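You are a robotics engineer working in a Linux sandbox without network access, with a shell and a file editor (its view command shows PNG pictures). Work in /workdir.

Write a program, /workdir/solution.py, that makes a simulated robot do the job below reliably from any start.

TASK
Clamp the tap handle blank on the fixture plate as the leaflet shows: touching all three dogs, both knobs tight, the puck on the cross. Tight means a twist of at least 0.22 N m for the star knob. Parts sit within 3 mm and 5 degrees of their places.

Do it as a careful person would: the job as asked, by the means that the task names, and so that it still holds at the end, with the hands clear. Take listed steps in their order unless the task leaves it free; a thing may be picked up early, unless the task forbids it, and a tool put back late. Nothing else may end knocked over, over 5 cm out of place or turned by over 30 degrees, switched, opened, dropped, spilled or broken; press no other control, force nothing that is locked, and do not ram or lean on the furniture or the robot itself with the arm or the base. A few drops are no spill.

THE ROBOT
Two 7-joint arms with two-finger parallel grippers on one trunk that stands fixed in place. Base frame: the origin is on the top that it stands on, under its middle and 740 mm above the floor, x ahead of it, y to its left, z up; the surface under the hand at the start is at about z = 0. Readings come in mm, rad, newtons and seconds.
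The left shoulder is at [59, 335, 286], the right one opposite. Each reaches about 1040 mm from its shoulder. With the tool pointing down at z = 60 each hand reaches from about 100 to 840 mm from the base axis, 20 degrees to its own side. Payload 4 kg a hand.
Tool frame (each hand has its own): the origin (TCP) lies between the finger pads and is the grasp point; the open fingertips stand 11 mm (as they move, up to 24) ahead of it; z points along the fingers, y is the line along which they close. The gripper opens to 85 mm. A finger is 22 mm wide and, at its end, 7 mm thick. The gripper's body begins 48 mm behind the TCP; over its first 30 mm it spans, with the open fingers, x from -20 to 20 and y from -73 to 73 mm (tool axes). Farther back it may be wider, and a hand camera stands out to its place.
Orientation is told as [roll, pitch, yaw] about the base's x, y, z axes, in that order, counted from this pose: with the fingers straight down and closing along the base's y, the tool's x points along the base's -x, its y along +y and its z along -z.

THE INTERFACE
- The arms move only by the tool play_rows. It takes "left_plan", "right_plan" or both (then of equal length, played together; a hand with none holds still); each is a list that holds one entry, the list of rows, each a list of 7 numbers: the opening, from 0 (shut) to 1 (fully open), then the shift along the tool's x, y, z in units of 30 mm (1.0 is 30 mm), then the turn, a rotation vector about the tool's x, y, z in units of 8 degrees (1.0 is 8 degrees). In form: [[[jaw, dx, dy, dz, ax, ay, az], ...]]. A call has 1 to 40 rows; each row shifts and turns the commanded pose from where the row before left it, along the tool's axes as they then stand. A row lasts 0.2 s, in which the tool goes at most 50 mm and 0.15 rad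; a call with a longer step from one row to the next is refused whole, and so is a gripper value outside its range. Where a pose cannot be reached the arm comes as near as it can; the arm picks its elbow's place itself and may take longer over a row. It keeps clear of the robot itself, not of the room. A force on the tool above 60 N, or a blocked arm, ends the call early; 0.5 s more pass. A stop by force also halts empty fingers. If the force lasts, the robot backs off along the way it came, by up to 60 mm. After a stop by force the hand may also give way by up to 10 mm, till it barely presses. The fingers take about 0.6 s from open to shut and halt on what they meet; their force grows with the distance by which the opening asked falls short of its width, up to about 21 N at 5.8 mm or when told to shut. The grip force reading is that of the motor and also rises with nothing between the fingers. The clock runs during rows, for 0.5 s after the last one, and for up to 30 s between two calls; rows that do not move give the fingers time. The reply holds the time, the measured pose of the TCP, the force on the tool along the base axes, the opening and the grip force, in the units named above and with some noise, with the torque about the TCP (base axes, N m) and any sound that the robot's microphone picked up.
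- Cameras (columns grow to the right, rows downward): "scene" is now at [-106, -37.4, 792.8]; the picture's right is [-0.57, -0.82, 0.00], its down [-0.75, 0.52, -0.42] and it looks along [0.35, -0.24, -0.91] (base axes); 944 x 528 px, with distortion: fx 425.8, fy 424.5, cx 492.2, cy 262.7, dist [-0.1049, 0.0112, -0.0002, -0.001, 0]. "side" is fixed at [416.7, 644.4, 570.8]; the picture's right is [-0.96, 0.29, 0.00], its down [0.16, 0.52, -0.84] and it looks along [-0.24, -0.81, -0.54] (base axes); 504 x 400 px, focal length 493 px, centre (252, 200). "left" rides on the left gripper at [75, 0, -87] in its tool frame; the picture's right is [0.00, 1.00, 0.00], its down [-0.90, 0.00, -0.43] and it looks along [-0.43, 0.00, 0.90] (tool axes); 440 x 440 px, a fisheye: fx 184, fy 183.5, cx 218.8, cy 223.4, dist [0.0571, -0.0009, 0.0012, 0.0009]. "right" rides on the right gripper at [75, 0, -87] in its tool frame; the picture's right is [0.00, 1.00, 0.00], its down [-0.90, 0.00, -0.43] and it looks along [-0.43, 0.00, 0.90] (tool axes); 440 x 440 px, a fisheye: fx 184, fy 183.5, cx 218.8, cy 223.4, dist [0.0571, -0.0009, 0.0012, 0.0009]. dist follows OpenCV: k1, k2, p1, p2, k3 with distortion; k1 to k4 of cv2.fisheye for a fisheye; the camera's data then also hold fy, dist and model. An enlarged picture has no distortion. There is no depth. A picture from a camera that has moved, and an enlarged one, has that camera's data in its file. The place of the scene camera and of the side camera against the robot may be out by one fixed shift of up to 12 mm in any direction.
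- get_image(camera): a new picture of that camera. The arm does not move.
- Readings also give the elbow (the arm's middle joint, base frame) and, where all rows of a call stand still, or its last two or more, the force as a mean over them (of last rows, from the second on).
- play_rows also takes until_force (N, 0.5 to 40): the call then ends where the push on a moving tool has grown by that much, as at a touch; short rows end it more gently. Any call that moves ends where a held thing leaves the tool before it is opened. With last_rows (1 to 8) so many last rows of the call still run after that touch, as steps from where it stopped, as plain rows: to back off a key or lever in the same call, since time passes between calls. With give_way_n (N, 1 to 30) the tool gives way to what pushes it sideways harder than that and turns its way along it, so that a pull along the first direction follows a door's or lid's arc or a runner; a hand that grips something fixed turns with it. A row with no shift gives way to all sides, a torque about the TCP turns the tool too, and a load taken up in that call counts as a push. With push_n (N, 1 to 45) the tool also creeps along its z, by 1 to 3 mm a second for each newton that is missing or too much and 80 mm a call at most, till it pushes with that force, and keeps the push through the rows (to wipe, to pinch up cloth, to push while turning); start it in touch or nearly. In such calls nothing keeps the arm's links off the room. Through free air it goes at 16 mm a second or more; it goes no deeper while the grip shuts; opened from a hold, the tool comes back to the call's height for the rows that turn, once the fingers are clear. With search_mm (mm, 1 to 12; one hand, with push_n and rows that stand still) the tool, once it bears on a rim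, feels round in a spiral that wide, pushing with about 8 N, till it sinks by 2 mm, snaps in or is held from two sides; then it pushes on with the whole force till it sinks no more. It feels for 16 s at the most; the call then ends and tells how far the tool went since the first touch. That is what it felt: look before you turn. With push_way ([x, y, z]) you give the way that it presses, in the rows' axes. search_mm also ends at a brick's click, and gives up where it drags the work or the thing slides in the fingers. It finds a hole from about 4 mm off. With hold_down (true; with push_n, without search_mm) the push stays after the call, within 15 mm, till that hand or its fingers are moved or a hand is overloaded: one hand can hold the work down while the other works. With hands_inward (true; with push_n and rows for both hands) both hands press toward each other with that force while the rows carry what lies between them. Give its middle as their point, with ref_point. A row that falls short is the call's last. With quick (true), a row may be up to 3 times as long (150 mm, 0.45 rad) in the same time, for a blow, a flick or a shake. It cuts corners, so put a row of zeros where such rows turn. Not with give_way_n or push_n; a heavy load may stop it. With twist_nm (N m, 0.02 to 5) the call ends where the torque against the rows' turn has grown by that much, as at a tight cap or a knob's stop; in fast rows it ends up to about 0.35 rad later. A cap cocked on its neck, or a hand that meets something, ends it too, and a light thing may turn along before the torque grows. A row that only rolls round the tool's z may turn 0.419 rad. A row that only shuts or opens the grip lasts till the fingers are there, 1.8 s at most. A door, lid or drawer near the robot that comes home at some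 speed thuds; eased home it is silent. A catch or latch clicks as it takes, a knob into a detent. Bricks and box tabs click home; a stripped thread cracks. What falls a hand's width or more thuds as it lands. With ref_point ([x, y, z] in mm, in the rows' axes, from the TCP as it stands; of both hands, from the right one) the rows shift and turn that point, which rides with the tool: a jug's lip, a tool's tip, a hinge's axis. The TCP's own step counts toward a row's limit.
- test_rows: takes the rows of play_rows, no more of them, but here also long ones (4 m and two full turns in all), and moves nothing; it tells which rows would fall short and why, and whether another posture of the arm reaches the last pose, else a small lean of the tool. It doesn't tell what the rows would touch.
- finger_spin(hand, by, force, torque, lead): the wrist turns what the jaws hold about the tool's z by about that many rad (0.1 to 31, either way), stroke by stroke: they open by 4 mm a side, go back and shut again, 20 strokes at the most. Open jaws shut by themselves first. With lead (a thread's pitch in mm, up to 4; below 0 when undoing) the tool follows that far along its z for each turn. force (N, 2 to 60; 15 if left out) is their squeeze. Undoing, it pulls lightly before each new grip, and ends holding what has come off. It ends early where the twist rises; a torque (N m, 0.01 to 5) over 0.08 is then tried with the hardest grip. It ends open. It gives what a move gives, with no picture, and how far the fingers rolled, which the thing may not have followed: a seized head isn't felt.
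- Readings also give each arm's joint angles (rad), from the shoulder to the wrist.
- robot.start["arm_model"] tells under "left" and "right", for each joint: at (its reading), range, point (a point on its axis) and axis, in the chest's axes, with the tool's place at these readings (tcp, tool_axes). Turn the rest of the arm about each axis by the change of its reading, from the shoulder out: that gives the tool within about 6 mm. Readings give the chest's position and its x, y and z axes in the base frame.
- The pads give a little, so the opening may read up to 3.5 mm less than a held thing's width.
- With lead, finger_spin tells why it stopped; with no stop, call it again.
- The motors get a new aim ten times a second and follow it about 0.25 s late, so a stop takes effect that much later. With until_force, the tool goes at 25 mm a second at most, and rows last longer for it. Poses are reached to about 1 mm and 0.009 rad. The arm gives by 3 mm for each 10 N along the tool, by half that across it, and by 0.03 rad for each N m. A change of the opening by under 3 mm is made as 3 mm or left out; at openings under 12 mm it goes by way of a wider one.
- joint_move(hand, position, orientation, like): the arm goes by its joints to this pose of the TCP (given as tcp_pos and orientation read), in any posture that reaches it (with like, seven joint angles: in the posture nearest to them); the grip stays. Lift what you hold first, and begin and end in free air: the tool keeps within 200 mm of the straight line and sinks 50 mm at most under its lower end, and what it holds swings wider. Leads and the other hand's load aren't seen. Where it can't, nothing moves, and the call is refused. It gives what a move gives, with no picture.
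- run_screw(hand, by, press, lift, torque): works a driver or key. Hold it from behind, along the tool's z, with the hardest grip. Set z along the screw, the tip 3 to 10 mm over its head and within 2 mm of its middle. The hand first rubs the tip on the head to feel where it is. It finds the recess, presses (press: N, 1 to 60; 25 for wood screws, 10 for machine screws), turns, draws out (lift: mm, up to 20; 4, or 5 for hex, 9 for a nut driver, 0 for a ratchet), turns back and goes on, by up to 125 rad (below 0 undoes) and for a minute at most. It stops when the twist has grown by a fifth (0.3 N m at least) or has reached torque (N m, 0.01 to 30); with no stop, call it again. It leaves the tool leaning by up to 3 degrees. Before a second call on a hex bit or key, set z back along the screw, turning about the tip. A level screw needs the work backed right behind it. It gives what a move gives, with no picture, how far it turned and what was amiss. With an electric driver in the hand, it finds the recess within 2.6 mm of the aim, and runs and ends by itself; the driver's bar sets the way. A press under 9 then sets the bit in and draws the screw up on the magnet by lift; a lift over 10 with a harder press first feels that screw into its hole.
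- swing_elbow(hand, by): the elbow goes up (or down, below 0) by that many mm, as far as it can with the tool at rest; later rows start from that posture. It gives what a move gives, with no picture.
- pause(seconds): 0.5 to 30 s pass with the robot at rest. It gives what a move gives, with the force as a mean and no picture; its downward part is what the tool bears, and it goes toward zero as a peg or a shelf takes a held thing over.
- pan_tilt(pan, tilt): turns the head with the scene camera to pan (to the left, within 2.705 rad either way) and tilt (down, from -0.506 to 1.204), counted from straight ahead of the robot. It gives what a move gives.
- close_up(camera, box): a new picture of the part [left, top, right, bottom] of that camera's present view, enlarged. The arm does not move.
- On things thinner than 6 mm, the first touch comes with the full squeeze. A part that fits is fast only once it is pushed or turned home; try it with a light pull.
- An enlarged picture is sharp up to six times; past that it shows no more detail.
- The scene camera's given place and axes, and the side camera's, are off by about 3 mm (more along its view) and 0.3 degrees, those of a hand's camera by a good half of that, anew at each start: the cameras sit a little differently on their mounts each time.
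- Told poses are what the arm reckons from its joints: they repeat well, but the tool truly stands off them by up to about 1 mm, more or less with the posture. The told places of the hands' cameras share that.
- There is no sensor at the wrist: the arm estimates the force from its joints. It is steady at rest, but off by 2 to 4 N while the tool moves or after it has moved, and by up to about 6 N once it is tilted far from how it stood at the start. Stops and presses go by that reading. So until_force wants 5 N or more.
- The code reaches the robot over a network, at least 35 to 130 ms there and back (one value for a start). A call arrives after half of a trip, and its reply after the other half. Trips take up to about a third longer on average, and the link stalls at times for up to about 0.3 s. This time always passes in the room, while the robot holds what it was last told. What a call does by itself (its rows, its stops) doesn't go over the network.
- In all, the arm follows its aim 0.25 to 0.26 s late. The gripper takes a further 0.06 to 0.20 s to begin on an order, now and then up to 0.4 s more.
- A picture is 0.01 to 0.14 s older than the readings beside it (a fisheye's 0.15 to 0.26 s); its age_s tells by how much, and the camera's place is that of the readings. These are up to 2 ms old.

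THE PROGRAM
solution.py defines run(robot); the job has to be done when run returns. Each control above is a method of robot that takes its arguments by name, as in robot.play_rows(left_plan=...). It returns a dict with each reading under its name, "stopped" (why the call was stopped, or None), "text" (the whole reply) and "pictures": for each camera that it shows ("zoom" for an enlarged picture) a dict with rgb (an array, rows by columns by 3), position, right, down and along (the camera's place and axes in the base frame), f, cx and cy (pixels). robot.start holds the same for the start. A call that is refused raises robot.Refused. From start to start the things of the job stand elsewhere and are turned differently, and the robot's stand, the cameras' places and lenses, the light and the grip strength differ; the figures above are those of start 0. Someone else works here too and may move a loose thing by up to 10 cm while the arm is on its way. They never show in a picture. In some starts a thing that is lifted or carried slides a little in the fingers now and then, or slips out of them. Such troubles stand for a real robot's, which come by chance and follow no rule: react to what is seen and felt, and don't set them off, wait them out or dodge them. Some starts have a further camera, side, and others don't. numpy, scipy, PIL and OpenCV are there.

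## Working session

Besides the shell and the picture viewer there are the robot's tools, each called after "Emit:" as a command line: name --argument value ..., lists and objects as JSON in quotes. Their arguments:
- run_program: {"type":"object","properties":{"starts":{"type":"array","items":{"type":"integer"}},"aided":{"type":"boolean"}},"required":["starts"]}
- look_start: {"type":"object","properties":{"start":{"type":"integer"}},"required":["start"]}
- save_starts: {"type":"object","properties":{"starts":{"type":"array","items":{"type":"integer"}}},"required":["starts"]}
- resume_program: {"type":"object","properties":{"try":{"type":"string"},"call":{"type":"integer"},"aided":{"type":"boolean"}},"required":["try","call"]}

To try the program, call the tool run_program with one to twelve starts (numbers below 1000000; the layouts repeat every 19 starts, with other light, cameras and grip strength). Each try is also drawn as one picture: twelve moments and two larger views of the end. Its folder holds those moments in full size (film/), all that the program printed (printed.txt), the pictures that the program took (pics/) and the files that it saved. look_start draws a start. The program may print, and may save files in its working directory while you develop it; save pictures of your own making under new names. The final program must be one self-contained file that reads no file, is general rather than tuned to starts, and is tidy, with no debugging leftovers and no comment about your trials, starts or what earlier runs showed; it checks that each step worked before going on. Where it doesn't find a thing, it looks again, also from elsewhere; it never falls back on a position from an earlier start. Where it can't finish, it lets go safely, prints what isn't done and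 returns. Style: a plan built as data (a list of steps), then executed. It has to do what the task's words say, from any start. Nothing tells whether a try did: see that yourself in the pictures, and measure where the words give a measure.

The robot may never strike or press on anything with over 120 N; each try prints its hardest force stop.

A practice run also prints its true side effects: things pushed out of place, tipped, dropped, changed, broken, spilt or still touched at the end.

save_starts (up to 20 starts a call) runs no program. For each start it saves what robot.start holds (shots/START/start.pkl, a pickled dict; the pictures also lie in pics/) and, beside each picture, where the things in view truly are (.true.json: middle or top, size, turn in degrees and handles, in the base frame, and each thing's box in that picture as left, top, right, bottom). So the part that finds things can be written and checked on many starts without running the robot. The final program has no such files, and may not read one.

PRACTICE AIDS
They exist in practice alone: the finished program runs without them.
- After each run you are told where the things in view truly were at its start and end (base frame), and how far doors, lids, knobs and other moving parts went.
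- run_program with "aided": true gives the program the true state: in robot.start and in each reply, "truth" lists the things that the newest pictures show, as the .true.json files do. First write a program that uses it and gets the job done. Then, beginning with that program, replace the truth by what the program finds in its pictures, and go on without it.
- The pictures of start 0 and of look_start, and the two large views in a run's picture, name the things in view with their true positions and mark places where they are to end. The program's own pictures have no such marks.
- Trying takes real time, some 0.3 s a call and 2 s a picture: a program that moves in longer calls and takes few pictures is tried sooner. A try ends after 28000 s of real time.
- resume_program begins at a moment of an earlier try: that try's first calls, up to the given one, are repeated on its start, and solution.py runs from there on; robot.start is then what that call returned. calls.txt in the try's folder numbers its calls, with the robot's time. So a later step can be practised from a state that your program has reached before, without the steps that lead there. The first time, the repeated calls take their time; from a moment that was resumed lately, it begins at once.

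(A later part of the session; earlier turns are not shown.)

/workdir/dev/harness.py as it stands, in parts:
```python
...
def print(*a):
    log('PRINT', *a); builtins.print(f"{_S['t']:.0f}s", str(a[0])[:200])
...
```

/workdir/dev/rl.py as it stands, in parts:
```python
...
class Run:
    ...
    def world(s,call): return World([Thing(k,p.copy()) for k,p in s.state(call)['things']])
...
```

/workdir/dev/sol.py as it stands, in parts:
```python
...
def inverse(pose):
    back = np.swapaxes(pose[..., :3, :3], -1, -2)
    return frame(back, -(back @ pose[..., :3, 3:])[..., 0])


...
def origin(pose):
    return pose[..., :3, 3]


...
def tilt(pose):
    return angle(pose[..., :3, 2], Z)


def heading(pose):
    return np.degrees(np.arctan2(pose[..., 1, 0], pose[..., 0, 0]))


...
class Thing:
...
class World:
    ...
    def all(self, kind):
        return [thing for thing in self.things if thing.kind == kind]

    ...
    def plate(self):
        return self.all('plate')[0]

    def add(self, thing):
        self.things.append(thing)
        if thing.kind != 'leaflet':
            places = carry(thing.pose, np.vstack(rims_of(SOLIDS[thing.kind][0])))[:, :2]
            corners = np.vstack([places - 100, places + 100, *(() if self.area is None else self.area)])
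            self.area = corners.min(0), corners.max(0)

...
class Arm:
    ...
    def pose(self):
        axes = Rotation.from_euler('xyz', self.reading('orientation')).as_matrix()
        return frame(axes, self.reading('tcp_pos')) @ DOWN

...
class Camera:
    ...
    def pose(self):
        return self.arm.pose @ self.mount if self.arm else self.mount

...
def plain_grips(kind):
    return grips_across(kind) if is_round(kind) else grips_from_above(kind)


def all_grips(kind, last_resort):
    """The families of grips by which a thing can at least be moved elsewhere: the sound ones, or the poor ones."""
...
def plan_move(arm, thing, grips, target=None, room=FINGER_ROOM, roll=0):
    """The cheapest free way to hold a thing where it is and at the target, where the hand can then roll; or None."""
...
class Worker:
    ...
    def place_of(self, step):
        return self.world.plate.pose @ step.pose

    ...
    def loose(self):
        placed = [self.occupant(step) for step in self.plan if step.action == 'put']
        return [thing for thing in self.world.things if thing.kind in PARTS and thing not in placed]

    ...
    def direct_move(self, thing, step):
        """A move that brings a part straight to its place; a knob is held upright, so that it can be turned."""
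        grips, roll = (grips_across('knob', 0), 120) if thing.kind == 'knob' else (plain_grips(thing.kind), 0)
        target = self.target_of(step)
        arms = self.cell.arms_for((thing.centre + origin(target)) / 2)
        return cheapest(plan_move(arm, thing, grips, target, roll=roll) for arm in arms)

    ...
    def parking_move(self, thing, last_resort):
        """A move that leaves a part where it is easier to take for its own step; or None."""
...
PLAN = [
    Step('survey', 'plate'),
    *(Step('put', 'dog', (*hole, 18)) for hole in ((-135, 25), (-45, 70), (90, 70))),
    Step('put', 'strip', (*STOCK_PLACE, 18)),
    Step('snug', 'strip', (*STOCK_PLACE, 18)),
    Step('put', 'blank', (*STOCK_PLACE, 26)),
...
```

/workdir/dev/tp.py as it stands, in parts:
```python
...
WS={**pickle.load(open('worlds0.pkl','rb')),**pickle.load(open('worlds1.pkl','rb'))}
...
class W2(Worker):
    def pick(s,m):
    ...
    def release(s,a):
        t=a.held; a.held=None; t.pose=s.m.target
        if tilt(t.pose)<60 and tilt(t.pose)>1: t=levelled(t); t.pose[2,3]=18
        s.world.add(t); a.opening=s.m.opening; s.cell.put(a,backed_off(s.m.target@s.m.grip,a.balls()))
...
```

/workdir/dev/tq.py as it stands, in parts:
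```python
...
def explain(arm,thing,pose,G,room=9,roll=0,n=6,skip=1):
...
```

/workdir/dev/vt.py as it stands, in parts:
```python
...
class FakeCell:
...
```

```bash
cd /workdir; cat src/p9*.py; cat dev/harness.py; cat dev/vt.py; cat dev/build.sh dev/deploy.sh; grep -n "class FakeCell" -A25 dev/*.py | head -80
```

```text
# ---------------------------------------------------------------- the plan

STOCK_PLACE = (-2.4, 34.9)  # the middle of a long part that touches all three dogs
PLAN = [
    Step('survey', 'plate'),
    *(Step('put', 'dog', (*hole, 18)) for hole in ((-135, 25), (-45, 70), (90, 70))),
    Step('put', 'strip', (*STOCK_PLACE, 18)),
    Step('snug', 'strip', (*STOCK_PLACE, 18)),
    Step('put', 'blank', (*STOCK_PLACE, 26)),
    Step('snug', 'blank', (*STOCK_PLACE, 26)),
    *(Step('put', 'post', (u, -65, 18)) for u, _ in STUDS),
    *(Step('put', 'bar', (*stud, 50), heading=90) for stud in STUDS),
    *(Step('put', 'knob', (*stud, 62)) for stud in STUDS),
    Step('snug', 'blank', (*STOCK_PLACE, 26)),
    *(Step('square', 'bar', (*stud, 50), heading=90) for stud in STUDS),
    *(Step('tighten', 'knob', (*stud, 62)) for stud in STUDS),
    Step('verify', 'blank', (*STOCK_PLACE, 26)),
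    Step('put', 'puck', (*STOCK_PLACE, 50)),
    Step('check', 'plate'),
]
MAX_TRIES = 12


def run(robot):
    worker = Worker(Cell(robot), PLAN)
    troubles = (Trouble, robot.Refused)

    def undone():
        return [step for step in PLAN if not worker.is_done(step)]

    while undone() and max(worker.tries.values(), default=0) < MAX_TRIES:
        step = undone()[0]
        try:
            worker.recover()
            if step.action != 'survey':
                worker.scout.take_stock()
                step = undone()[0]
            getattr(worker, step.action)(step)
        except troubles as trouble:
            print(f'Trouble with "{step}": {trouble}')
        worker.tries[step] += 1
    try:
        worker.recover()
        worker.cell.make_way_for(None)
    except troubles as trouble:
        print(f'Trouble on the way to rest: {trouble}')
    print('Not done: ' + '; '.join(map(str, undone())) if undone() else 'The blank is clamped.')


# ======================= development harness (not part of the final program)
import builtins, time, traceback, pickle, resource
np.set_printoptions(precision=1, suppress=True, linewidth=220)
_logf = open('log.txt', 'a')
_S = dict(t=0, truth=[], n=0, pics=0, fmax=0)
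def log(*a): builtins.print(f"[{_S['t']:6.1f} c{_S['n']}]", *a, file=_logf, flush=True)
def print(*a):
    log('PRINT', *a); builtins.print(f"{_S['t']:.0f}s", str(a[0])[:200])
_NAMES={'fixture plate':'plate','brass stop dog':'dog','fiberboard spoil strip':'strip','walnut tap handle blank':'blank','touch-off puck':'puck','heel post':'post','clamp bar':'bar','star knob':'knob','fixture leaflet':'leaflet','pin board':'board'}
_ZC=dict(dog=4.25,post=9.25,knob=11.5,puck=8,strip=4,blank=12,bar=6,plate=35,board=14,leaflet=0)
def _mid(t): return carry(t.pose, np.array([[-4.5*(t.kind=='bar'),0,_ZC[t.kind]]]))[0]
def _true(t):
    c=[x for x in _S['truth'] if _NAMES.get(x['name'])==t.kind]
    if not c: return 'no truth'
    x=min(c,key=lambda x:norm(np.array(x['centre'])-_mid(t)))
    return f"err {_mid(t)-x['centre']} trueT{x['tilt']} yaw{x['yaw']}"
def _d(t): return f"{t.kind} {_mid(t)} T{tilt(t.pose):.1f} h{heading(t.pose):.1f}"
class _Proxy:
    def __init__(s, r): s.r=r; s.start=r.start; s.Refused=r.Refused
    def __getattr__(s, name):
        f=getattr(s.r,name)
        def g(**k):
            r=f(**k); _S['n']+=1; _S['t']=r.get('time_s',_S['t'])
            if r.get('truth') is not None: _S['truth']=r['truth']
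            if name=='swing_elbow': log('   SWING',k,np.array(r[k['hand']+'_joint angles']),np.array(r[k['hand']+'_elbow']),np.array(r[k['hand']+'_tcp_pos']),r['stopped'])
            if name=='close_up': _S['pics']+=1; log('   pic',_S['pics'],k)
            for h in('left','right'):
                if h+'_plan' in k and name=='test_rows':
                    if 'fall short' in r['text']: log('   TEST',r['text'][:200])
                elif h+'_plan' in k:
                    rows=k[h+'_plan'][0]; F=np.array(r[h+'_wrist_force'])
                    snd={a:b for a,b in r.items() if any(w in a for w in('sound','hear','micro'))}
                    if 'left the tool' in (r['stopped'] or ''): log('SLIP',r['text'][:120])
                    log('   ',h[0].upper(),len(rows),'jaw',round(rows[-1][0]*85),{a:(np.round(b,2).tolist() if isinstance(b,list) else b) for a,b in k.items() if 'plan' not in a} or '','->',np.array(r[h+'_tcp_pos']),np.degrees(r[h+'_orientation']),'F',F,'Tz',r[h+'_ft_torque'][2],'w',r[h+'_width'],'j',np.array(r[h+'_joint angles']),(r['stopped'] or '')[:150],snd or '')
                    if snd and any(snd.values()): _S.setdefault('sounds',[]).append((round(_S['t']),*snd.values()))
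            return r
        return g
def _wrap(cls,name,pre=None,post=None):
    f=getattr(cls,name) if cls else globals()[name]
    def g(*a,**k):
        x=pre(*a,**k) if pre else None
        r=f(*a,**k)
        if post: post(r,x,*a,**k)
        return r
    if cls: setattr(cls,name,g)
    else: globals()[name]=g
def _dump(w):
    c=w.cell
    d=dict(things=[(t.kind,t.pose) for t in w.world.things],area=w.world.area,fin=[i for i,s in enumerate(PLAN) if s in w.finished],start=_S['start'],
        cams=[(k.mount,k.correction) for k in (c.arms[0].camera,c.arms[1].camera,c.scene)],open=[a.opening for a in c.arms])
    _S.setdefault('states',{})[_S['n']]=d; pickle.dump(_S['states'],open('states.pkl','wb'))
def _stock():
    return ' '.join(f"{_NAMES[x['name']]}{[int(c) for c in x['centre']]}y{x['yaw']:.0f}t{x['tilt']}".replace(', ',',') for x in _S['truth'] if _NAMES.get(x['name']) in('dog','blank','strip','plate'))
for _a in('survey','put','snug','square','tighten','verify','check'):
    _wrap(Worker,_a,lambda s,step:(_dump(s),log('STEP',step,'cpu',round(time.process_time()))))
_wrap(Worker,'shove',lambda s,st,sp,f:log(' SHOVE',sp,f),lambda r,x,*a:log(' SHOVED',_stock()))
_wrap(Worker,'pinch',lambda s,p,f,w:log(' PINCH',p,f),lambda r,x,*a:log(' PINCHED',_stock()))
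_wrap(Worker,'seat',None,lambda r,x,s,arm,t:log(' SEAT',r,arm.held.kind,_true(Thing(arm.held.kind,arm.pose@arm.hold))))
_wrap(Scout,'locate',lambda *a:_S.__setitem__('sups',[]),lambda r,x,s,t,p:log(' LOCATE',t.kind,'off',origin(inverse(s.world.plate.pose@p)@t.pose)[:2],round(r[1],1),_true(t),_S['sups'],'pic',_S['pics']))
_wrap(Worker,'loosen',lambda s,st:log(' LOOSEN',st))
_wrap(Worker,'pick',lambda s,m:log(' PICK',m.arm.side,_d(m.thing),'cost',round(m.cost,1),'width',round(m.grips.width,1),'lean',round(angle((m.start@m.grip)[:3,2],-Z)),round(angle((m.target@m.grip)[:3,2],-Z)),'to',origin(m.target)))
_wrap(Worker,'park_one',lambda s,t:log(' PARK',[_d(x) for x in t]))
_wrap(Worker,'put_aside',lambda s,a:log(' PUT ASIDE'))
def _hold(r,old,s,arm):
    t=Thing(arm.held.kind,arm.pose@arm.hold); ch=arm.hold@inverse(old); o=Thing(t.kind,arm.pose@old)
    log(' HOLD',t.kind,'shift',(t.centre-o.centre)@arm.pose[:3,:3],'turn',np.degrees(rotation_between(np.eye(4),ch)),'| old',_true(o),'| new',_true(t),'sup',_S['sups'][0],max(_S['sups'][1:]),'pic',_S['pics'])
_wrap(Worker,'check_hold',lambda s,arm:(_S.__setitem__('sups',[]),arm.hold.copy())[1],_hold)
_wrap(None,'support',None,lambda r,x,t,*a:_S.setdefault('sups',[]).append(round(float(r[0]),2)))
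_wrap(Worker,'lower',lambda s,*a:s.world.plate.pose.copy(),lambda r,x,s,*a:log(' LOWER left',round(r,1),'plate moved',origin(s.world.plate.pose-x)[:2],round(heading(s.world.plate.pose)-heading(x),2)))
_wrap(Worker,'start_thread',None,lambda r,x,s,arm:log(' THREAD',r,_true(Thing('knob',arm.pose@arm.hold)),_stock()))
_wrap(Arm,'can_follow',None,lambda r,x,s,*p:r or log(' CANNOT FOLLOW',origin(p[0]),s.body_clearance(np.array(p))))
_wrap(Worker,'feel_for_hole',None,lambda r,x,*a:log(' SEARCH sank',round(r,1)))
_wrap(Worker,'gaps',None,lambda r,x,s,st:log(' GAPS',st.kind,r.round(2).tolist(),'pic',_S['pics'],'dog tilts',[_true(s.occupant(d))[-20:].split('trueT')[-1].split()[0] for d in PLAN if d.kind=='dog']))
_wrap(None,'identify',None,lambda r,x,*a:log('  identify',round(r[0],2),_d(r[1])))
_wrap(Scout,'inspect',lambda s,g,**k:(log(' INSPECT',_d(g),k),_S.__setitem__('sups',[]))[0],lambda r,x,*a,**k:log('  found',_d(r),_true(r),_S['sups'][:1]) if r else log('  NOT found'))
_wrap(Scout,'review',lambda s,v,t=None:(_S.__setitem__('sups',[]),t and t.centre)[1],lambda r,x,s,v,t=None:log(' REVIEW',*((t.kind,'moved',t.centre-x,_true(t)) if t else ()),_S['sups'],'lost',[_d(q) for q in s.world.lost]))
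_wrap(Scout,'follow_plate',lambda s,v:(_S.__setitem__('sups',[]),s.world.plate.pose)[1],lambda r,x,s,v:log(' PLATE',_S['sups'],'elev',round(90-angle(v.pose[:3,2],-Z)),'moved',origin(s.world.plate.pose-x)[:2],_true(s.world.plate)))
_wrap(Scout,'find_fixture',None,lambda r,x,s,k,w,sh:log(' FIXTURE',_d(r),_true(r)))
_wrap(Scout,'survey',None,lambda r,x,s,**k:log(' SURVEY',[(_d(t),_true(t)) for t in s.world.things]))
_wrap(Scout,'overview',lambda *a,**k:log(' OVERVIEW'))
_wrap(Scout,'hand_view',lambda s,p,h,**k:log(' HANDVIEW',p,h))
_g=Worker.gaps
def _forced(s,st):
    r=_g(s,st)
    if FORCE_REDO and st.action=='verify' and not s.tries[st] and int(s.cell.robot.start['left_tcp_pos'][0])%3!=0: log(' FORCED REDO'); return r+2
    return r
Worker.gaps=_forced; FORCE_REDO=False
_run=run
def run(robot):
    t0=time.time()
    proxy=_Proxy(robot)
    if 'arm_model' in robot.start: _S['start']={k:v for k,v in robot.start.items() if k!='truth'}
    else: exec(open('/workdir/dev/resume.py').read(),globals()); _resume(proxy)
    try: _run(proxy)
    except BaseException:
        log(traceback.format_exc()); builtins.print(traceback.format_exc()[-300:])
    builtins.print(f"sim {_S['t']:.0f}s real {time.time()-t0:.0f}s cpu {time.process_time():.0f}s calls {_S['n']} pics {_S['pics']} mem {resource.getrusage(0).ru_maxrss//1024}",_S.get('sounds',''))
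import sys,time
from sol import *
import sol
from data import *
from mont import mont
np.set_printoptions(precision=2,suppress=True,linewidth=170)
NAMES={'fixture plate':'plate','brass stop dog':'dog','fiberboard spoil strip':'strip','walnut tap handle blank':'blank','touch-off puck':'puck','heel post':'post','clamp bar':'bar','star knob':'knob','fixture leaflet':'leaflet','pin board':'board'}
ZC=dict(dog=4,post=9,knob=11.5,puck=8,strip=4,blank=12)
def thing_of(t):
    k=NAMES[t['name']]; x,y,z=t['centre']; yaw=t['yaw']
    if k=='plate': return Thing(k,shift(x,y)@turn(Z,yaw))
    if k in('board','rack'): return Thing(k,shift(x,y)@turn(Z,yaw+90))
    if k=='leaflet': return Thing(k,shift(x,y)@turn(Z,yaw+90)@shift(-92)@turn(Y,-59.))
    if k=='bar': return Thing(k,shift(x,y,z-6)@turn(Z,yaw+90)@shift(4.5))
    return Thing(k,shift(x,y,z-ZC[k])@turn(Z,yaw))
class S:
    def __init__(s,start):
        s.d=load(start); s.cams={}; s.views=[]
        for r in s.d['log']:
            if r['tag']=='raw': continue
            if r['cam'] not in s.cams:
                c=Camera.__new__(Camera); c.correction=np.eye(4); l=np.log(s.d['start']['pictures'][r['cam']]['rgb'].reshape(-1,3)+8.0); c.cast=np.median(l-l[:,1:2],0); c.name=r['cam']
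                c.stiffness=0.3/np.repeat([2.0,0.003] if r['cam']!='scene' else [8.0,0.005],3)**2; s.cams[r['cam']]=c
        s.truth=[t for t in s.d['truth'] if t['name'] in NAMES]
    def view(s,r):
        if 'view' not in r:
            v=r['view']=View(s.cams[r['cam']],r['pic'])
            if r['tool'] is not None:
                b=gripper_balls(85); v.cover(np.c_[carry(r['tool'],b[:,:3]),b[:,3]])
        return r['view']
    def tag(s,tag,cam=None): return [s.view(r) for r in s.d['log'] if r['tag']==tag and cam in(None,r['cam'])]
    def near(s,t): return [s.view(r) for r in s.d['log'] if 'at' in r and norm(r['at'][:2]-t['centre'][:2])<3]
    def true(s,k): return [t for t in s.truth if NAMES[t['name']]==k]
def draw(view,things,scale=1,crop=None,base=None):
    im=cv2.resize(view.rgb if base is None else base,None,fx=scale,fy=scale,interpolation=cv2.INTER_CUBIC)
    for t in things:
        p,_=outline(t.kind,t.pose,view.eye,1.5 if EXTENT[t.kind]<80 else 3)
        for u in (view.project(p)+0.5)*scale-0.5:
            if np.abs(u).max()<1e4: cv2.circle(im,(int(round(u[0]*8)),int(round(u[1]*8))),6,(0,255,0),-1,cv2.LINE_AA,3)
    if crop:
        u=(view.project(things[0].centre[None])[0]+0.5)*scale
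        im=cv2.getRectSubPix(im,(crop,crop),(float(u[0]),float(u[1])))
    return im
import pickle
def C(start):
    s=S(start); c=pickle.load(open('/workdir/dev/calib.pkl','rb'))[start]
    for k,v in c['cams'].items(): s.cams[k].correction=v
    s.plate=Thing('plate',c['plate']); return s

class FakeCell:
    def __init__(s,start):
        s.reply=dict(start); s.world=World(); s.arms=[Arm(s,k,start) for k in("left","right")]
        s.trunk=[Thing("mast",np.eye(4))]+[a.column for a in s.arms]
        for a in s.arms: s.put(a,a.rest)
    def put(s,a,pose):
        s.reply[a.side+'_joint angles']=a.solve(pose,a.posture(pose)[0]); s.reply[a.side+'_tcp_pos']=origin(pose)
        s.reply[a.side+'_orientation']=Rotation.from_matrix((pose@DOWN)[:3,:3]).as_euler('xyz')

    arms_for=Cell.arms_for
#!/bin/bash
cd /workdir; cat src/p[0-9]_*.py > dev/sol.py
#!/bin/bash
cd /workdir; dev/build.sh; cat dev/sol.py dev/harness.py > solution.py; python -c "import ast;ast.parse(open('solution.py').read())"; python -m pyflakes dev/sol.py 2>/dev/null
dev/vt.py:50:class FakeCell:
dev/vt.py-51-    def __init__(s,start):
dev/vt.py-52-        s.reply=dict(start); s.world=World(); s.arms=[Arm(s,k,start) for k in("left","right")]
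dev/vt.py-53-        s.trunk=[Thing("mast",np.eye(4))]+[a.column for a in s.arms]
dev/vt.py-54-        for a in s.arms: s.put(a,a.rest)
dev/vt.py-55-    def put(s,a,pose):
dev/vt.py-56-        s.reply[a.side+'_joint angles']=a.solve(pose,a.posture(pose)[0]); s.reply[a.side+'_tcp_pos']=origin(pose)
dev/vt.py-57-        s.reply[a.side+'_orientation']=Rotation.from_matrix((pose@DOWN)[:3,:3]).as_euler('xyz')
dev/vt.py-58-
dev/vt.py-59-    arms_for=Cell.arms_for
```

```bash
cd /workdir; sed -i 's/s.trunk=\[Thing("mast",np.eye(4))\]+\[a.column for a in s.arms\]/s.mast=Thing("mast",np.eye(4)); s.trunk=[s.mast]+[a.column for a in s.arms]/' dev/vt.py; bash dev/build.sh; cat dev/t22.py; echo ------; cat dev/t18.py; echo ------; cat dev/tp.py; echo -----; cat dev/rl.py dev/tq.py; cat dev/lg.sh dev/pic.py
```

```text
from tp import *
rng=np.random.default_rng(int(sys.argv[1]))
for st in sorted(WS)[int(sys.argv[1])::2]:
    out=[]
    for roll in (90,-90,180,180):
        c=FakeCell(WS[st]['start'])
        for k,p in WS[st]['things']: c.world.add(Thing(k,p))
        w=W2(c,PLAN[1:-1]); w.out=[]
        for s in PLAN:
            if s.action=='put' and s.kind in('dog','strip','blank','post'):
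                t=[t for t in w.loose() if t.kind==s.kind][0]; t.pose=w.place_of(s)
            if s.action=='snug': w.finished.add(s)
        bars=c.world.all('bar'); steps=[s for s in PLAN if s.kind=='bar' and s.action=='put']
        bars[0].pose=w.place_of(steps[0])
        b=bars[1]; b.turn_by(np.radians(roll)*b.pose[:3,0]); b.turn_by(rng.uniform(-1.2,1.2)*Z); b.pose=shift(z=22-b.bottom)@b.pose
        t0=time.time(); m=w.parking_move(b,False)
        if not m: out.append(f'{roll}:NONE'); continue
        w.pick(m); out.append(f'{roll}:{w.out[-1]}T{tilt(m.target):.0f}[{time.time()-t0:.0f}s]')
    print(st%19,*out,flush=True)
------
from tp import *
import rl
r=rl.Run('038',116); rng=np.random.default_rng(0)
for i in range(10):
    c=FakeCell(r.start)
    for t in r.world(387).things: c.world.add(t)
    post=[t for t in c.world.all('post') if tilt(t.pose)>60][0]
    if i: post.turn_by(Z*rng.normal(0,0.05)); post.pose=shift(*rng.normal(0,[1.5,1.5,0.7]))@post.pose
    w=W2(c,PLAN[1:-1]); t0=time.time(); m=w.parking_move(post,False)
    if m: T=m.start@m.grip; print(m.arm.side,round(m.cost,1),round(m.grips.width),round(lean(T)),round(lean(m.target@m.grip)),origin(T).round(),m.arm.body_clearance(T).round(1),m.arm.posture(T)[1].round(2),bool(m.arm.route(backed_off(T,gripper_balls(m.opening)))),round(time.time()-t0,1))
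    else: print(None)
------
from tq import *
import sys
WS={**pickle.load(open('worlds0.pkl','rb')),**pickle.load(open('worlds1.pkl','rb'))}
def lean(p): return angle(p[:3,2],-Z)
class W2(Worker):
    def pick(s,m):
        s.m=m
        if not m.arm.resting: pass
        for a in s.cell.arms:
            if a is not m.arm: s.cell.put(a,a.rest)
        h=backed_off(m.start@m.grip,gripper_balls(m.opening)); m.arm.opening=m.opening
        r=m.arm.route(h)
        if not r: print('R1',origin(m.arm.pose),m.arm.joints,origin(h),m.arm.posture(h)[0],why(m.arm,np.array([h]),m.arm.balls(),[]),m.arm.link_clearance(m.arm.posture(h)[0]),m.arm.link_clearance(m.arm.joints),m.arm.clearance(np.array([m.arm.pose,h]),m.arm.balls(),floor=70))
        s.cell.put(m.arm,h)
        s.world.things.remove(m.thing); m.arm.held=m.thing; m.arm.hold=inverse(m.grip); s.cell.reply[m.arm.side+'_width']=m.grips.width
        p=m.start@m.grip; s.cell.put(m.arm,shift(z=max(30,HIGH-lowest(p,m.arm.balls())))@p)
        g=m.target@m.grip; h=shift(z=max(ENTRY.get(m.thing.kind,0)+15,HIGH-lowest(g,m.arm.balls())))@g
        r2=m.arm.route(h); s.cell.put(m.arm,h)
        s.out.append(f"{m.thing.kind}{m.arm.side[0].upper()}{m.cost:.0f}({lean(p):.0f}>{lean(g):.0f})"+("E" if m.grips.width!=WIDTHS[m.thing.kind] else "")+('' if r else '!r1')+('' if r2 else '!r2'))
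    def seat(s,a,t): return True
    def lower(s,a,t,e=0): s.out[-1]='PARK:'+s.out[-1]
    def release(s,a):
        t=a.held; a.held=None; t.pose=s.m.target
        if tilt(t.pose)<60 and tilt(t.pose)>1: t=levelled(t); t.pose[2,3]=18
        s.world.add(t); a.opening=s.m.opening; s.cell.put(a,backed_off(s.m.target@s.m.grip,a.balls()))
    def tryreach(s,g):
        p=s.world.plate; m=cheapest(plan_move(arm,p,g,room=0) for arm in s.cell.arms_for(origin(p.pose@g.tools[0])))
        if not m: return 'NONE'
        for a in s.cell.arms:
            if a is not m.arm: s.cell.put(a,a.rest)
        m.arm.opening=m.opening; h=backed_off(m.start@m.grip,m.arm.balls()); r=m.arm.route(h); s.cell.put(m.arm,h)
        return f"{m.arm.side[0]}{m.cost:.0f}/{lean(m.start@m.grip):.0f}"+('' if r else '!r')
    def snug(s,step):
        t=s.occupant(step); t.pose=s.place_of(step); o=[]
        for spot,f in SHOVES:
            o.append(s.tryreach(grips_at(np.r_[np.add(step.place[:2],spot),FLUSH]-18*turn(Z,f)[:3,0],f)))
        o.append(s.tryreach(grips_at((22,36.1,FLUSH),90,55,77)))
        s.out.append('SN['+' '.join(o)+']'); s.finished.add(step)
    def square(s,step):
        s.out.append('SQ'+s.tryreach(grips_at(origin(step.pose@shift(-44,0,2)),0,24,46))); s.finished.add(step)
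    def verify(s,step): s.finished.add(step)
    def tighten(s,step):
        t=s.occupant(step)
        for stroke in (240, 180, 120, 60):
            if m := cheapest(plan_move(arm, t, grips_across(t.kind,0), room=13, roll=stroke) for arm in s.cell.arms_for(t.centre)): break
        s.out.append(f"tight{m.arm.side[0]}{stroke}" if m else 'NOTIGHT'); t.pose=s.place_of(step); s.finished.add(step)
for st in sorted(WS)[int(sys.argv[1])::2] if __name__=='__main__' else []:
    t0=time.time(); c=FakeCell(WS[st]['start'])
    for k,p in WS[st]['things']: c.world.add(Thing(k,p))
    plan=PLAN[1:-1]; w=W2(c,plan); w.out=[]
    for i in range(40):
        u=[s for s in plan if not w.is_done(s)]
        if not u: break
        try: getattr(w,u[0].action)(u[0])
        except Trouble as e: w.out.append('TROUBLE '+str(e)); break
    print(st%19,*w.out,round(time.time()-t0,1),flush=True)
-----
"""helpers to reload a run: log, states, views"""
import re,glob,json,pickle,cv2,numpy as np,types
from sol import *
np.set_printoptions(precision=1,suppress=True,linewidth=200)
class Run:
    def __init__(s,run,start):
        s.dir=f'/workdir/runs/{run}_start{start}'
        s.log=open(s.dir+'/log.txt').read().split('\n')
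        s.states=pickle.load(open(s.dir+'/states.pkl','rb'))
        s.files=sorted(glob.glob(s.dir+'/pics/*zoom.png'),key=lambda f:int(f.split('/')[-1].split('_')[0]))
        s.pics={}; arm={}
        for i,l in enumerate(s.log):
            m=re.match(r'\[\s*([\d.]+) c(\d+)\]\s+([LR]) \d+ jaw .*-> \[(.*?)\] \[(.*?)\] F.* w ([\d.]+)',l)
            if m:
                f=lambda t:np.array(t.split(),float)
                arm[{'L':'left','R':'right'}[m[3]]]=(frame(Rotation.from_euler('xyz',f(m[5]),degrees=True).as_matrix(),f(m[4]))@DOWN,float(m[6]))
            m=re.match(r"\[\s*([\d.]+) c(\d+)\]\s+pic (\d+) \{'camera': '(\w+)'",l)
            if m: s.pics[int(m[3])]=dict(t=float(m[1]),call=int(m[2]),cam=m[4],arm=arm.get(m[4]),line=i)
        s.start=next(iter(s.states.values()))['start']
    def state(s,call):
        ks=[k for k in s.states if k<=call and s.states[k]['things']]
        return s.states[max(ks)] if ks else s.states[min(k for k in s.states if s.states[k]['things'])]
    def world(s,call): return World([Thing(k,p.copy()) for k,p in s.state(call)['things']])
    def view(s,n):
        p=s.pics[n]; f=s.files[n-1]; pic=json.load(open(f[:-4]+'.json')); pic['rgb']=cv2.imread(f)[...,::-1].copy()
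        st=s.state(p['call']); logs=np.log(s.start['pictures'][p['cam']]['rgb'].reshape(-1,3)+8.0)
        cam=types.SimpleNamespace(correction=st['cams'][['left','right','scene'].index(p['cam'])][1],cast=np.median(logs-logs[:,1:2],0))
        v=View(cam,pic)
        if p['arm']: v.cover(carry_balls(p['arm'][0],gripper_balls(p['arm'][1])))
        return v
def draw(v,things,world=None,size=520):
    im=v.rgb[...,::-1].copy(); im[v.hidden>0]//=2; k=size/im.shape[1]; im=cv2.resize(im,None,fx=k,fy=k)
    for t in things:
        pts=outline(t.kind,t.pose,v.eye,2)[0]; pts=pts[in_sight(pts,t,v,world)]
        for p in (v.project(pts)+.5)*k: cv2.circle(im,tuple(map(int,p)),1,(0,255,0),-1)
    return im
def rectify(v,pose,z,half=(170,170),k=2):
    u,w=np.meshgrid(np.arange(-half[0],half[0],1/k),np.arange(half[1],-half[1],-1/k))
    px=v.project(carry(pose,np.c_[u.ravel(),w.ravel(),np.full(u.size,z)])).astype(np.float32).reshape(*u.shape,2)
    im=cv2.remap(v.rgb[...,::-1].copy(),px[...,0],px[...,1],cv2.INTER_LINEAR)
    for a in range(-150,151,50):
        cv2.line(im,(int((a+half[0])*k),0),(int((a+half[0])*k),12),(0,255,0)); cv2.line(im,(0,int((half[1]-a)*k)),(12,int((half[1]-a)*k)),(0,255,0))
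    return im
from vt import *
WS={**pickle.load(open('worlds0.pkl','rb')),**pickle.load(open('worlds1.pkl','rb'))}
def cell(lay):
    st=[s for s in WS if s%19==lay][0]; c=FakeCell(WS[st]['start'])
    for k,p in WS[st]['things']: c.world.add(Thing(k,p))
    return c,Worker(c,PLAN[1:-1])
def why(arm,poses,balls,ignore):
    W=arm.cell.world; P=carry(poses,balls[:,:3]); out={}
    out['limits']=(W.distance_to_limits(P,0)-balls[:,3]).min()
    for t in W.things+arm.cell.trunk:
        if t in ignore: continue
        d=(World([t]).distance_to_things(P)-balls[:,3]).min(); out[t.kind]=min(out.get(t.kind,99),d)
    return {k:round(float(v),1) for k,v in out.items() if v<8}
def explain(arm,thing,pose,G,room=9,roll=0,n=6,skip=1):
    grips,costs=G.tools,G.costs
    o=Options(arm,thing,pose,G,G.width+room,roll)
    tot=o.cost+costs[:,None]; print(arm.side,thing.kind,'grips',len(grips),'finite',np.isfinite(tot).sum())
    for k in np.argsort(tot.ravel())[:n*skip:skip]:
        g,i=np.unravel_index(k,tot.shape); T=o.tools[g,i]; h=backed_off(T,o.open)
        e=np.array([*(T@shift(z=-np.array([0,8,20,40]))),h,*(T@o.rolls)]); l=shift(z=np.array([0,12,30,60,90]))@T
        print('  ',round(tot[g,i],1),origin(T),'lean',round(angle(T[:3,2],-Z)),why(arm,e,o.open,[thing]),why(arm,l,o.shut,[thing]),arm.posture(np.array([T,h,l[-1],*(T@o.rolls)]))[1],arm.link_clearance(arm.posture(np.array([T,h,l[-1]]))[0]),T[:3,2])
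#!/bin/bash
# lg.sh run start from to  : log lines between two sim times
awk -v a=$3 -v b=$4 '{t=substr($0,2,6)+0} t>=a&&t<=b' /workdir/runs/$1_start$2/log.txt | grep -v '  pic' | sed -e "s/stopped in row \([0-9]*\) ([a-z]* hand): /STOP\1 /; s/the force on the tool changed.*/force/; s/the torque grew.*/torque/; s/it sank and bears.*/sank/; s/{'until_force': \([0-9.]*\)}/UF\1/; s/  */ /g; s/\[ /[/g; s/ \]/]/g; s/0\.0, //g" | cut -c1-${5:-200}
import sys,glob,cv2,numpy as np
run,start=sys.argv[1:3]; idx=[int(a) for a in sys.argv[3:]]
fs=sorted(glob.glob(f'/workdir/runs/{run}_start{start}/pics/*zoom.png'),key=lambda f:int(f.split('/')[-1].split('_')[0]))
ims=[cv2.resize(cv2.imread(fs[i-1]),(420,420)) for i in idx]
n=min(len(ims),3 if len(ims)!=4 else 4)
while len(ims)%n: ims.append(ims[0]*0)
cv2.imwrite('/tmp/a.png',np.vstack([np.hstack(ims[i:i+n]) for i in range(0,len(ims),n)]))
```

```bash
cd /workdir/dev; export OMP_NUM_THREADS=1 OPENBLAS_NUM_THREADS=1; (timeout 550 python t22.py 0 > o0.txt 2>&1 &) ; timeout 550 python t22.py 1 > o1.txt 2>&1; sleep 5; cat o0.txt o1.txt | cut -c1-250
```

```text
0 90:barR9(8>46)ET45[1s] -90:barR9(8>46)ET45[0s] 180:NONE 180:NONE
2 90:barR13(0>45)ET45[0s] -90:barL11(40>52)ET74[1s] 180:NONE 180:NONE
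4 90:barR14(0>45)ET45[0s] -90:barL11(40>52)ET74[1s] 180:NONE 180:NONE
6 90:barR13(0>45)ET45[0s] -90:barR12(40>52)ET74[0s] 180:NONE 180:NONE
8 90:barL11(40>52)ET74[0s] -90:barR9(8>46)ET45[0s] 180:barL18(48>58)T74[0s] 180:NONE
10 90:barR9(8>46)ET45[0s] -90:barR9(8>46)ET45[0s] 180:NONE 180:NONE
12 90:barR9(0>45)ET45[0s] -90:barL15(24>50)ET45[0s] 180:barR17(48>58)T74[0s] 180:barR17(48>58)T74[0s]
14 90:barL11(40>52)ET74[1s] -90:barR9(8>46)ET45[0s] 180:NONE 180:NONE
16 90:barL12(40>52)ET74[1s] -90:barR14(0>45)ET45[1s] 180:NONE 180:NONE
18 90:barR14(0>45)ET45[0s] -90:barL11(40>52)ET74[1s] 180:barL16(48>58)T74[1s] 180:NONE
1 90:barR14(0>45)ET45[0s] -90:barL11(40>52)ET74[1s] 180:NONE 180:barL17(48>58)T74[1s]
3 90:barL13(32>59)ET74[0s] -90:barR13(0>45)ET45[0s] 180:NONE 180:NONE
5 90:barR14(0>45)ET45[0s] -90:barR12(40>52)ET74[0s] 180:NONE 180:NONE
7 90:barR14(0>45)ET45[0s] -90:barR14(0>45)ET45[0s] 180:NONE 180:NONE
9 90:barR13(0>45)ET45[0s] -90:barL12(32>59)ET74[1s] 180:NONE 180:NONE
11 90:barR13(0>45)ET45[0s] -90:barL11(40>52)ET74[1s] 180:NONE 180:NONE
13 90:barR12(40>52)ET74[0s] -90:barR13(0>45)ET45[0s] 180:NONE 180:NONE
15 90:barL12(40>52)ET74[0s] -90:barR14(0>45)ET45[0s] 180:NONE 180:NONE
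17 90:barR13(0>45)ET45[0s] -90:barR13(0>45)ET45[0s] 180:NONE 180:NONE
```

```bash
cd /workdir/dev; export OMP_NUM_THREADS=1 OPENBLAS_NUM_THREADS=1; (timeout 550 python tp.py 0 > o0.txt 2>&1 &) ; timeout 200 python t18.py; timeout 350 python tp.py 1 > o1.txt 2>&1; sleep 5; cat o0.txt o1.txt | sed -e 's/SN\[[^]]*\]//2g' | cut -c1-420
```

```text
left 15.5 45 40 10 [ 90. 257.  30.] 1.3 0.1 True 3.0
left 16.6 45 40 10 [ 90. 258.  30.] 0.6 0.09 True 3.3
left 12.1 45 38 8 [ 90. 252.  26.] 4.6 0.08 True 3.4
left 11.2 45 35 5 [ 87. 250.  26.] 7.1 0.05 True 4.1
left 12.5 45 38 8 [ 88. 250.  27.] 3.0 0.07 True 4.0
left 11.3 45 35 5 [ 89. 251.  27.] 5.6 0.04 True 3.4
left 15.3 45 40 10 [ 92. 255.  31.] 1.7 0.1 True 2.9
left 14.2 45 40 10 [ 91. 256.  30.] 4.0 0.1 True 2.7
left 11.1 45 35 5 [ 90. 252.  27.] 5.2 0.04 True 3.6
left 16.0 45 40 10 [ 91. 257.  31.] 0.5 0.1 True 3.0
0 dogR4(15>15) dogR3(15>15) dogL4(15>15) stripR5(8>8) SN[r1/0 r3/15 r3/15 r3/15] blankR3(16>16)  postR2(0>0) postR12(45>45) barR14(0>0) PARK:barR8(16>16) barR4(8>8) knobR1(0>0) knobR2(0>0)  SQr1/0 SQr1/0 tightr240 tightr240 puckR3(15>15) 4.0
2 dogL4(15>15) dogL2(15>15) dogL2(0>0) stripR4(8>8) SN[r0/0 r2/15 r3/15 r2/15] blankR2(8>8)  postR2(15>15) PARK:postL11(35>5)E postL16(45>45) barR5(8>8) barR5(16>16) knobR1(0>0) knobL3(0>0)  SQr1/0 SQl1/0 tightl240 tightl240 puckL2(0>0) 7.7
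4 dogL3(0>0) dogL2(0>0) dogL1(0>0) stripR4(8>8) SN[r0/0 r2/15 r2/15 r2/15] blankR2(16>16)  postR3(15>15) postR8(35>30) barR5(16>16) barR4(8>8) knobR2(0>0) knobL3(0>0)  SQl1/0 SQl0/0 tightl240 tightl240 puckR5(0>0) 2.6
6 dogL4(15>15) dogL3(15>15) dogL1(0>0) stripR5(8>8) SN[r0/0 r3/15 r2/15 r2/15] blankR3(16>16)  postR2(15>15) postL4(15>15) barR5(16>16) barR7(16>16) knobR1(0>0) knobL2(0>0)  SQl1/0 SQl2/0 tightl240 tightl240 puckL3(0>0) 2.4
8 dogL3(15>15) dogR4(15>15) PARK:dogR3(1>15) dogL15(30>60) stripR6(8>8) SN[r1/0 r2/15 r3/15 r3/15] blankR3(16>16)  postR5(13>30) PARK:postR4(5>15) postL13(30>60) barL1(0>0) barL1(0>0) knobL3(0>0) knobL1(0>0)  SQl1/0 SQl3/0 tightl240 tightl240 puckL5(11>30) 5.5
10 dogL4(15>15) dogL3(15>15) dogL3(15>15) stripR5(8>8) SN[r1/0 r2/15 r2/15 r2/15] blankR2(16>16)  postR1(0>0) PARK:postR4(10>10)E postL14(45>45) barR14(8>8) PARK:barR8(16>16) barR3(8>8) knobR1(0>0) knobR1(0>0)  SQr1/0 SQr1/0 tightr240 tightr240 puckR2(0>0) 5.8
12 dogR3(0>0) dogR2(0>0) dogR3(15>15) stripR3(8>8) SN[r0/0 r2/0 r2/15 r2/0] blankR4(8>8)  postR2(0>0) PARK:postR4(0>0) postL14(30>60) barL1(0>0) barR4(0>0) knobL3(0>0) knobL2(0>0)  SQl1/0 SQl2/0 tightl240 tightl240 puckL5(17>30) 5.9
14 dogR3(0>0) dogR9(5>45) PARK:dogR7(13>2)E dogL16(30>60) stripR5(8>8) SN[r1/0 r2/0 r2/15 r2/15] blankR3(16>16)  PARK:postL4(0>0) postR14(30>60) PARK:postR3(0>15) postL15(30>60) barL2(0>0) barL2(0>0) knobL2(0>0) knobL2(0>0)  SQl1/0 SQl0/0 tightl240 tightl240 puckL5(24>15) 6.4
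16 dogR4(15>15) dogR2(15>15) dogR3(15>15) stripR5(8>8) SN[r1/0 r5/30 r3/15 r3/15] blankR4(16>16)  postR3(15>15) postL3(15>15) barR4(8>8) barR7(24>24) knobR2(0>0) knobL2(6>0)  SQr3/0 SQl3/15 tightl240 tightl120 puckR5(11>30) 2.7
18 dogR3(0>0) dogR2(0>0) PARK:dogL7(15>15) dogL12(45>45) stripR4(8>8) SN[r0/0 r2/15 r2/15 r2/0] blankR2(8>8)  postR3(0>0) postR4(15>15) barR5(16>16) barR3(8>8) knobR1(0>0) knobR2(0>0)  SQr1/0 SQr4/15 tightr240 tightr240 PARK:puckL11(31>38) TROUBLE there is no way to take the puck 10.7
1 dogL5(15>15) dogL2(15>15) dogR4(15>15) stripR4(8>8) SN[r0/0 r2/15 r3/15 r2/15] blankR3(16>16)  PARK:postR10(29>21) postL14(45>45) postR16(29>60) barR3(8>8) barR6(16>16) knobR1(0>0) knobL3(0>0)  SQr1/0 SQl1/0 tightl240 tightl240 puckL3(19>15) 6.8
3 dogL3(0>0) dogL3(15>15) PARK:dogR5(0>15) dogL18(30>60) stripR4(8>8) SN[r0/0 r2/15 r2/15 r2/15] blankR2(16>16)  postR3(15>15) postL3(0>0) barR5(16>16) barR4(8>8) knobR12(0>0) PARK:knobL8(26>30) knobL1(0>0)  SQl1/0 SQl0/0 tightl240 tightl240 puckL3(19>15) 3.4
5 dogL3(0>0) dogR4(0>0) PARK:dogR4(3>15) dogL13(45>45) stripR4(8>8) SN[r0/0 r2/15 r2/15 r2/15] blankR3(16>16)  postR3(15>15) PARK:postL6(18>0) postL14(45>45) barR3(8>8) barR5(16>16) knobR1(0>0) knobL3(0>0)  SQl1/0 SQl0/0 tightl240 tightl240 puckL2(0>0) 6.2
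7 dogL5(15>15) dogL2(0>0) dogL2(0>0) stripR5(8>8) SN[r1/0 r4/30 r3/15 r3/15] blankR4(16>16)  postR15(47>45) PARK:postL9(32>0) postL18(45>45) barR4(16>16) barR8(24>24) knobR2(0>0) knobL3(0>0)  SQr3/0 SQl3/15 tightl240 tightl120 puckL6(15>15) 6.7
9 dogL4(15>15) dogL4(15>15) dogL2(15>15) stripR4(8>8) SN[r1/0 r2/15 r1/0 r1/0] blankR2(8>8)  postR3(15>15) postR2(15>15) barR4(8>8) barR2(8>8) knobL4(0>0) knobL2(0>0)  SQl1/0 SQl0/0 tightl240 tightl240 puckL9(21>45) 2.4
11 dogL3(0>0) dogL5(15>15) dogR7(19>30) stripR4(8>8) SN[r0/0 r2/15 r2/15 r2/15] blankR3(16>16)  postR3(15>15) PARK:postL6(8>0) postL15(45>45) barR5(16>16) barR4(8>8) knobR11(0>0) PARK:knobR6(26>30) knobL2(0>0)  SQl1/0 SQl0/0 tightl240 tightl240 puckL2(0>0) 5.8
13 dogL5(15>15) dogL3(15>15) dogL2(0>0) stripR5(8>8) SN[r1/0 r3/15 r2/15 r2/15] blankR3(16>16)  postR4(15>15) postR6(12>30) barR4(8>8) barR4(16>16) knobR1(0>0) knobL2(0>0)  SQr2/15 SQr4/30 tightr240 tightl240 puckR3(0>0) 2.5
15 dogL4(15>15) dogL2(15>15) dogL2(0>0) stripR5(8>8) SN[r1/0 r5/30 r3/15 r3/15] blankR4(16>16)  postR3(15>15) PARK:postL7(15>15) postL19(45>45) barR4(8>8) barR7(24>24) knobR3(0>0) knobL3(0>0)  SQr3/0 SQl3/15 tightl240 tightl120 puckL3(0>0) 5.9
17 dogL4(15>15) dogL2(15>15) dogL9(41>30) stripR4(8>8) SN[r0/0 r2/15 r3/15 r2/15] blankR3(16>16)  postR2(15>15) PARK:postR4(0>15) postL17(30>60) barR3(8>8) barR6(16>16) knobR1(0>0) knobL4(0>0)  SQr1/0 SQl1/0 tightl240 tightl240 puckR5(15>15) 5.2
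```

```bash
cd /workdir/dev; export OMP_NUM_THREADS=1 OPENBLAS_NUM_THREADS=1; cat > t23.py <<'E'
from tp import *
for st in [s for s in WS if s%19==18]:
    c=FakeCell(WS[st]['start'])
    for k,p in WS[st]['things']: c.world.add(Thing(k,p))
    w=W2(c,PLAN[1:-1]); w.out=[]
    for s in PLAN:
        if s.action=='put' and s.kind!='puck':
            t=[t for t in w.loose() if t.kind==s.kind][0]; t.pose=w.place_of(s)
        if s.action!='put': w.finished.add(s)
    p=c.world.all('puck')[0]; step=PLAN[-2]
    print(st,'puck',p.centre,tilt(p.pose),p.pose[:3,2],'plate',origin(c.world.plate.pose),heading(c.world.plate.pose))
    print('direct',w.direct_move(p,step))
    m=w.parking_move(p,False); print(m.arm.side,m.cost,m.grips.width,origin(inverse(c.world.plate.pose)@m.target),tilt(m.target))
    w.pick(m); w.release(m.arm); print(p.centre,tilt(p.pose))
    for a in c.arms:
        for G in all_grips('puck',False):
            mm=plan_move(a,p,G); print(a.side,G.width,mm and mm.cost)
        explain(a,p,p.pose,plain_grips('puck'))
E
python t23.py; grep -l . ../runs/*_start{18,37,56,75,94,113,132,151}/log.txt 2>/dev/null; grep -E "PICK.*puck|PARK.*puck" ../runs/039_start151/log.txt ../runs/*_start113/log.txt ../runs/*_start132/log.txt | cut -c1-220
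```

```text
56 puck [277.85  76.22  14.96] 120.96303106277006 [ 0.05 -0.86 -0.51] plate [270.95 -99.71   0.  ] -89.75005124983302
direct None
left 10.832665688721828 30 [ 17.59 -42.5   30.29] 55.000000000000036
[ 228.55 -122.39   33.73] 55.000000000000036
left 30 1.8623444671927871
left 16.000000000000007 None
left puck grips 1238 finite 440
   1.9 [ 228.54 -120.84   51.48] lean 5 {} {'puck': 4.3} [0.32 0.48 0.55] [20. 20. 20.] [ 0.   -0.09 -1.  ]
   1.9 [ 228.54 -120.62   53.97] lean 5 {} {'puck': 5.8} [0.32 0.48 0.56] [20. 20. 20.] [ 0.   -0.09 -1.  ]
   1.9 [ 228.56 -125.49   51.28] lean 10 {'puck': 7.8} {'puck': 3.9} [0.73 0.89 0.85] [20. 20. 20.] [-0.    0.17 -0.98]
   2.1 [ 228.54 -121.06   48.99] lean 5 {'plate': 7.8, 'puck': 7.3} {'plate': 6.8, 'puck': 2.9} [0.31 0.47 0.55] [20. 20. 20.] [ 0.   -0.09 -1.  ]
   2.1 [ 228.57 -128.44   50.75] lean 10 {} {'plate': 7.9, 'puck': 4.2} [0.74 0.89 0.85] [20. 20. 20.] [-0.    0.17 -0.98]
   2.1 [ 228.53 -117.64   53.71] lean 5 {} {'puck': 5.6} [0.31 0.48 0.56] [20. 20. 20.] [ 0.   -0.09 -1.  ]
right 30 2.646391625119091
right 16.000000000000007 None
right puck grips 1238 finite 283
   2.5 [ 233.47 -117.99   53.17] lean 14 {'plate': 6.7, 'puck': 7.0} {'plate': 6.7, 'puck': 3.2} [0.32 0.42 0.41] [20. 20. 20.] [-0.22 -0.07 -0.97]
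   2.6 [ 233.1  -120.95   53.48] lean 14 {'plate': 7.0, 'puck': 6.8} {'plate': 7.0, 'puck': 3.3} [0.32 0.42 0.41] [20. 20. 20.] [-0.22 -0.07 -0.97]
   2.8 [ 233.47 -117.99   53.17] lean 14 {'plate': 6.7, 'puck': 7.0} {'plate': 6.7, 'puck': 3.2} [0.32 0.42 0.41] [20. 20. 20.] [-0.22 -0.07 -0.97]
   2.9 [ 233.1  -120.95   53.48] lean 14 {'plate': 7.0, 'puck': 6.8} {'plate': 7.0, 'puck': 3.3} [0.32 0.42 0.41] [20. 20. 20.] [-0.22 -0.07 -0.97]
   3.1 [ 228.52 -115.45   52.82] lean 20 {'puck': 7.8} {'puck': 4.2} [0.39 0.51 0.48] [20. 20. 20.] [ 0.   -0.34 -0.94]
   3.2 [ 228.51 -112.63   51.79] lean 20 {} {'puck': 4.9} [0.4  0.51 0.48] [20. 20. 20.] [ 0.   -0.34 -0.94]
../runs/019_start56/log.txt
../runs/022_start75/log.txt
../runs/028_start113/log.txt
../runs/036_start132/log.txt
../runs/039_start151/log.txt
../runs/039_start151/log.txt:[1145.4 c676]  PARK ['puck [278.2  74.3  14.7] T120.7 h102.8']
../runs/039_start151/log.txt:[1145.4 c676]  PICK left puck [278.2  74.3  14.7] T120.7 h102.8 cost 9.7 width 30 lean 31 38 to [ 227.2 -117.8   30.3]
../runs/039_start151/log.txt:[1180.8 c698]  PICK left puck [ 225.2 -105.3   25.7] T0.0 h4.2 cost 1.0 width 30 lean 0 0 to [304.3 -98.   50. ]
../runs/039_start151/log.txt:[1204.8 c719]  PICK left puck [ 305.  -100.2   58.5] T0.0 h29.1 cost 0.9 width 30 lean 0 0 to [304.3 -97.8  50. ]
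../runs/039_start151/log.txt:[1228.0 c740]  PICK left puck [ 304.9 -100.    58.4] T0.0 h29.3 cost 0.9 width 30 lean 0 0 to [304.4 -97.9  50. ]
../runs/039_start151/log.txt:[1251.4 c761]  PICK left puck [ 304.7 -100.8   58.5] T0.0 h27.9 cost 0.9 width 30 lean 0 0 to [304.4 -98.3  50. ]
../runs/039_start151/log.txt:[1274.5 c782]  PICK left puck [304.3 -99.8  58. ] T0.0 h29.3 cost 1.0 width 30 lean 0 0 to [304.1 -97.8  50. ]
../runs/039_start151/log.txt:[1298.2 c803]  PICK left puck [ 304.7 -100.    58.2] T0.0 h28.6 cost 0.9 width 30 lean 0 0 to [304.5 -97.8  50. ]
../runs/039_start151/log.txt:[1321.6 c824]  PICK left puck [ 304.9 -100.6   58.8] T0.0 h30.2 cost 0.9 width 30 lean 0 0 to [304.3 -98.   50. ]
../runs/028_start113/log.txt:[ 959.0 c595]  PARK ['puck [278.6  74.3  15.4] T120.6 h71.8']
../runs/028_start113/log.txt:[ 959.0 c595]  PICK left puck [278.6  74.3  15.4] T120.6 h71.8 cost 13.1 width 30 lean 31 52 to [ 233.1 -121.5   27.2]
../runs/028_start113/log.txt:[ 976.1 c605]  PARK ['puck [278.   74.2  14.1] T120.6 h71.8']
../runs/028_start113/log.txt:[ 976.1 c605]  PICK right puck [278.   74.2  14.1] T120.6 h71.8 cost 14.2 width 30 lean 34 52 to [ 233.1 -121.5   27.2]
../runs/028_start113/log.txt:[1017.7 c626]  PICK right puck [ 236.  -121.7   25.3] T0.0 h2.9 cost 3.3 width 30 lean 15 15 to [306.7 -96.3  50. ]
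../runs/028_start113/log.txt:[1029.5 c636]  PICK right puck [ 235.7 -122.    25.5] T0.0 h3.1 cost 2.8 width 30 lean 15 15 to [306.7 -96.3  50. ]
```

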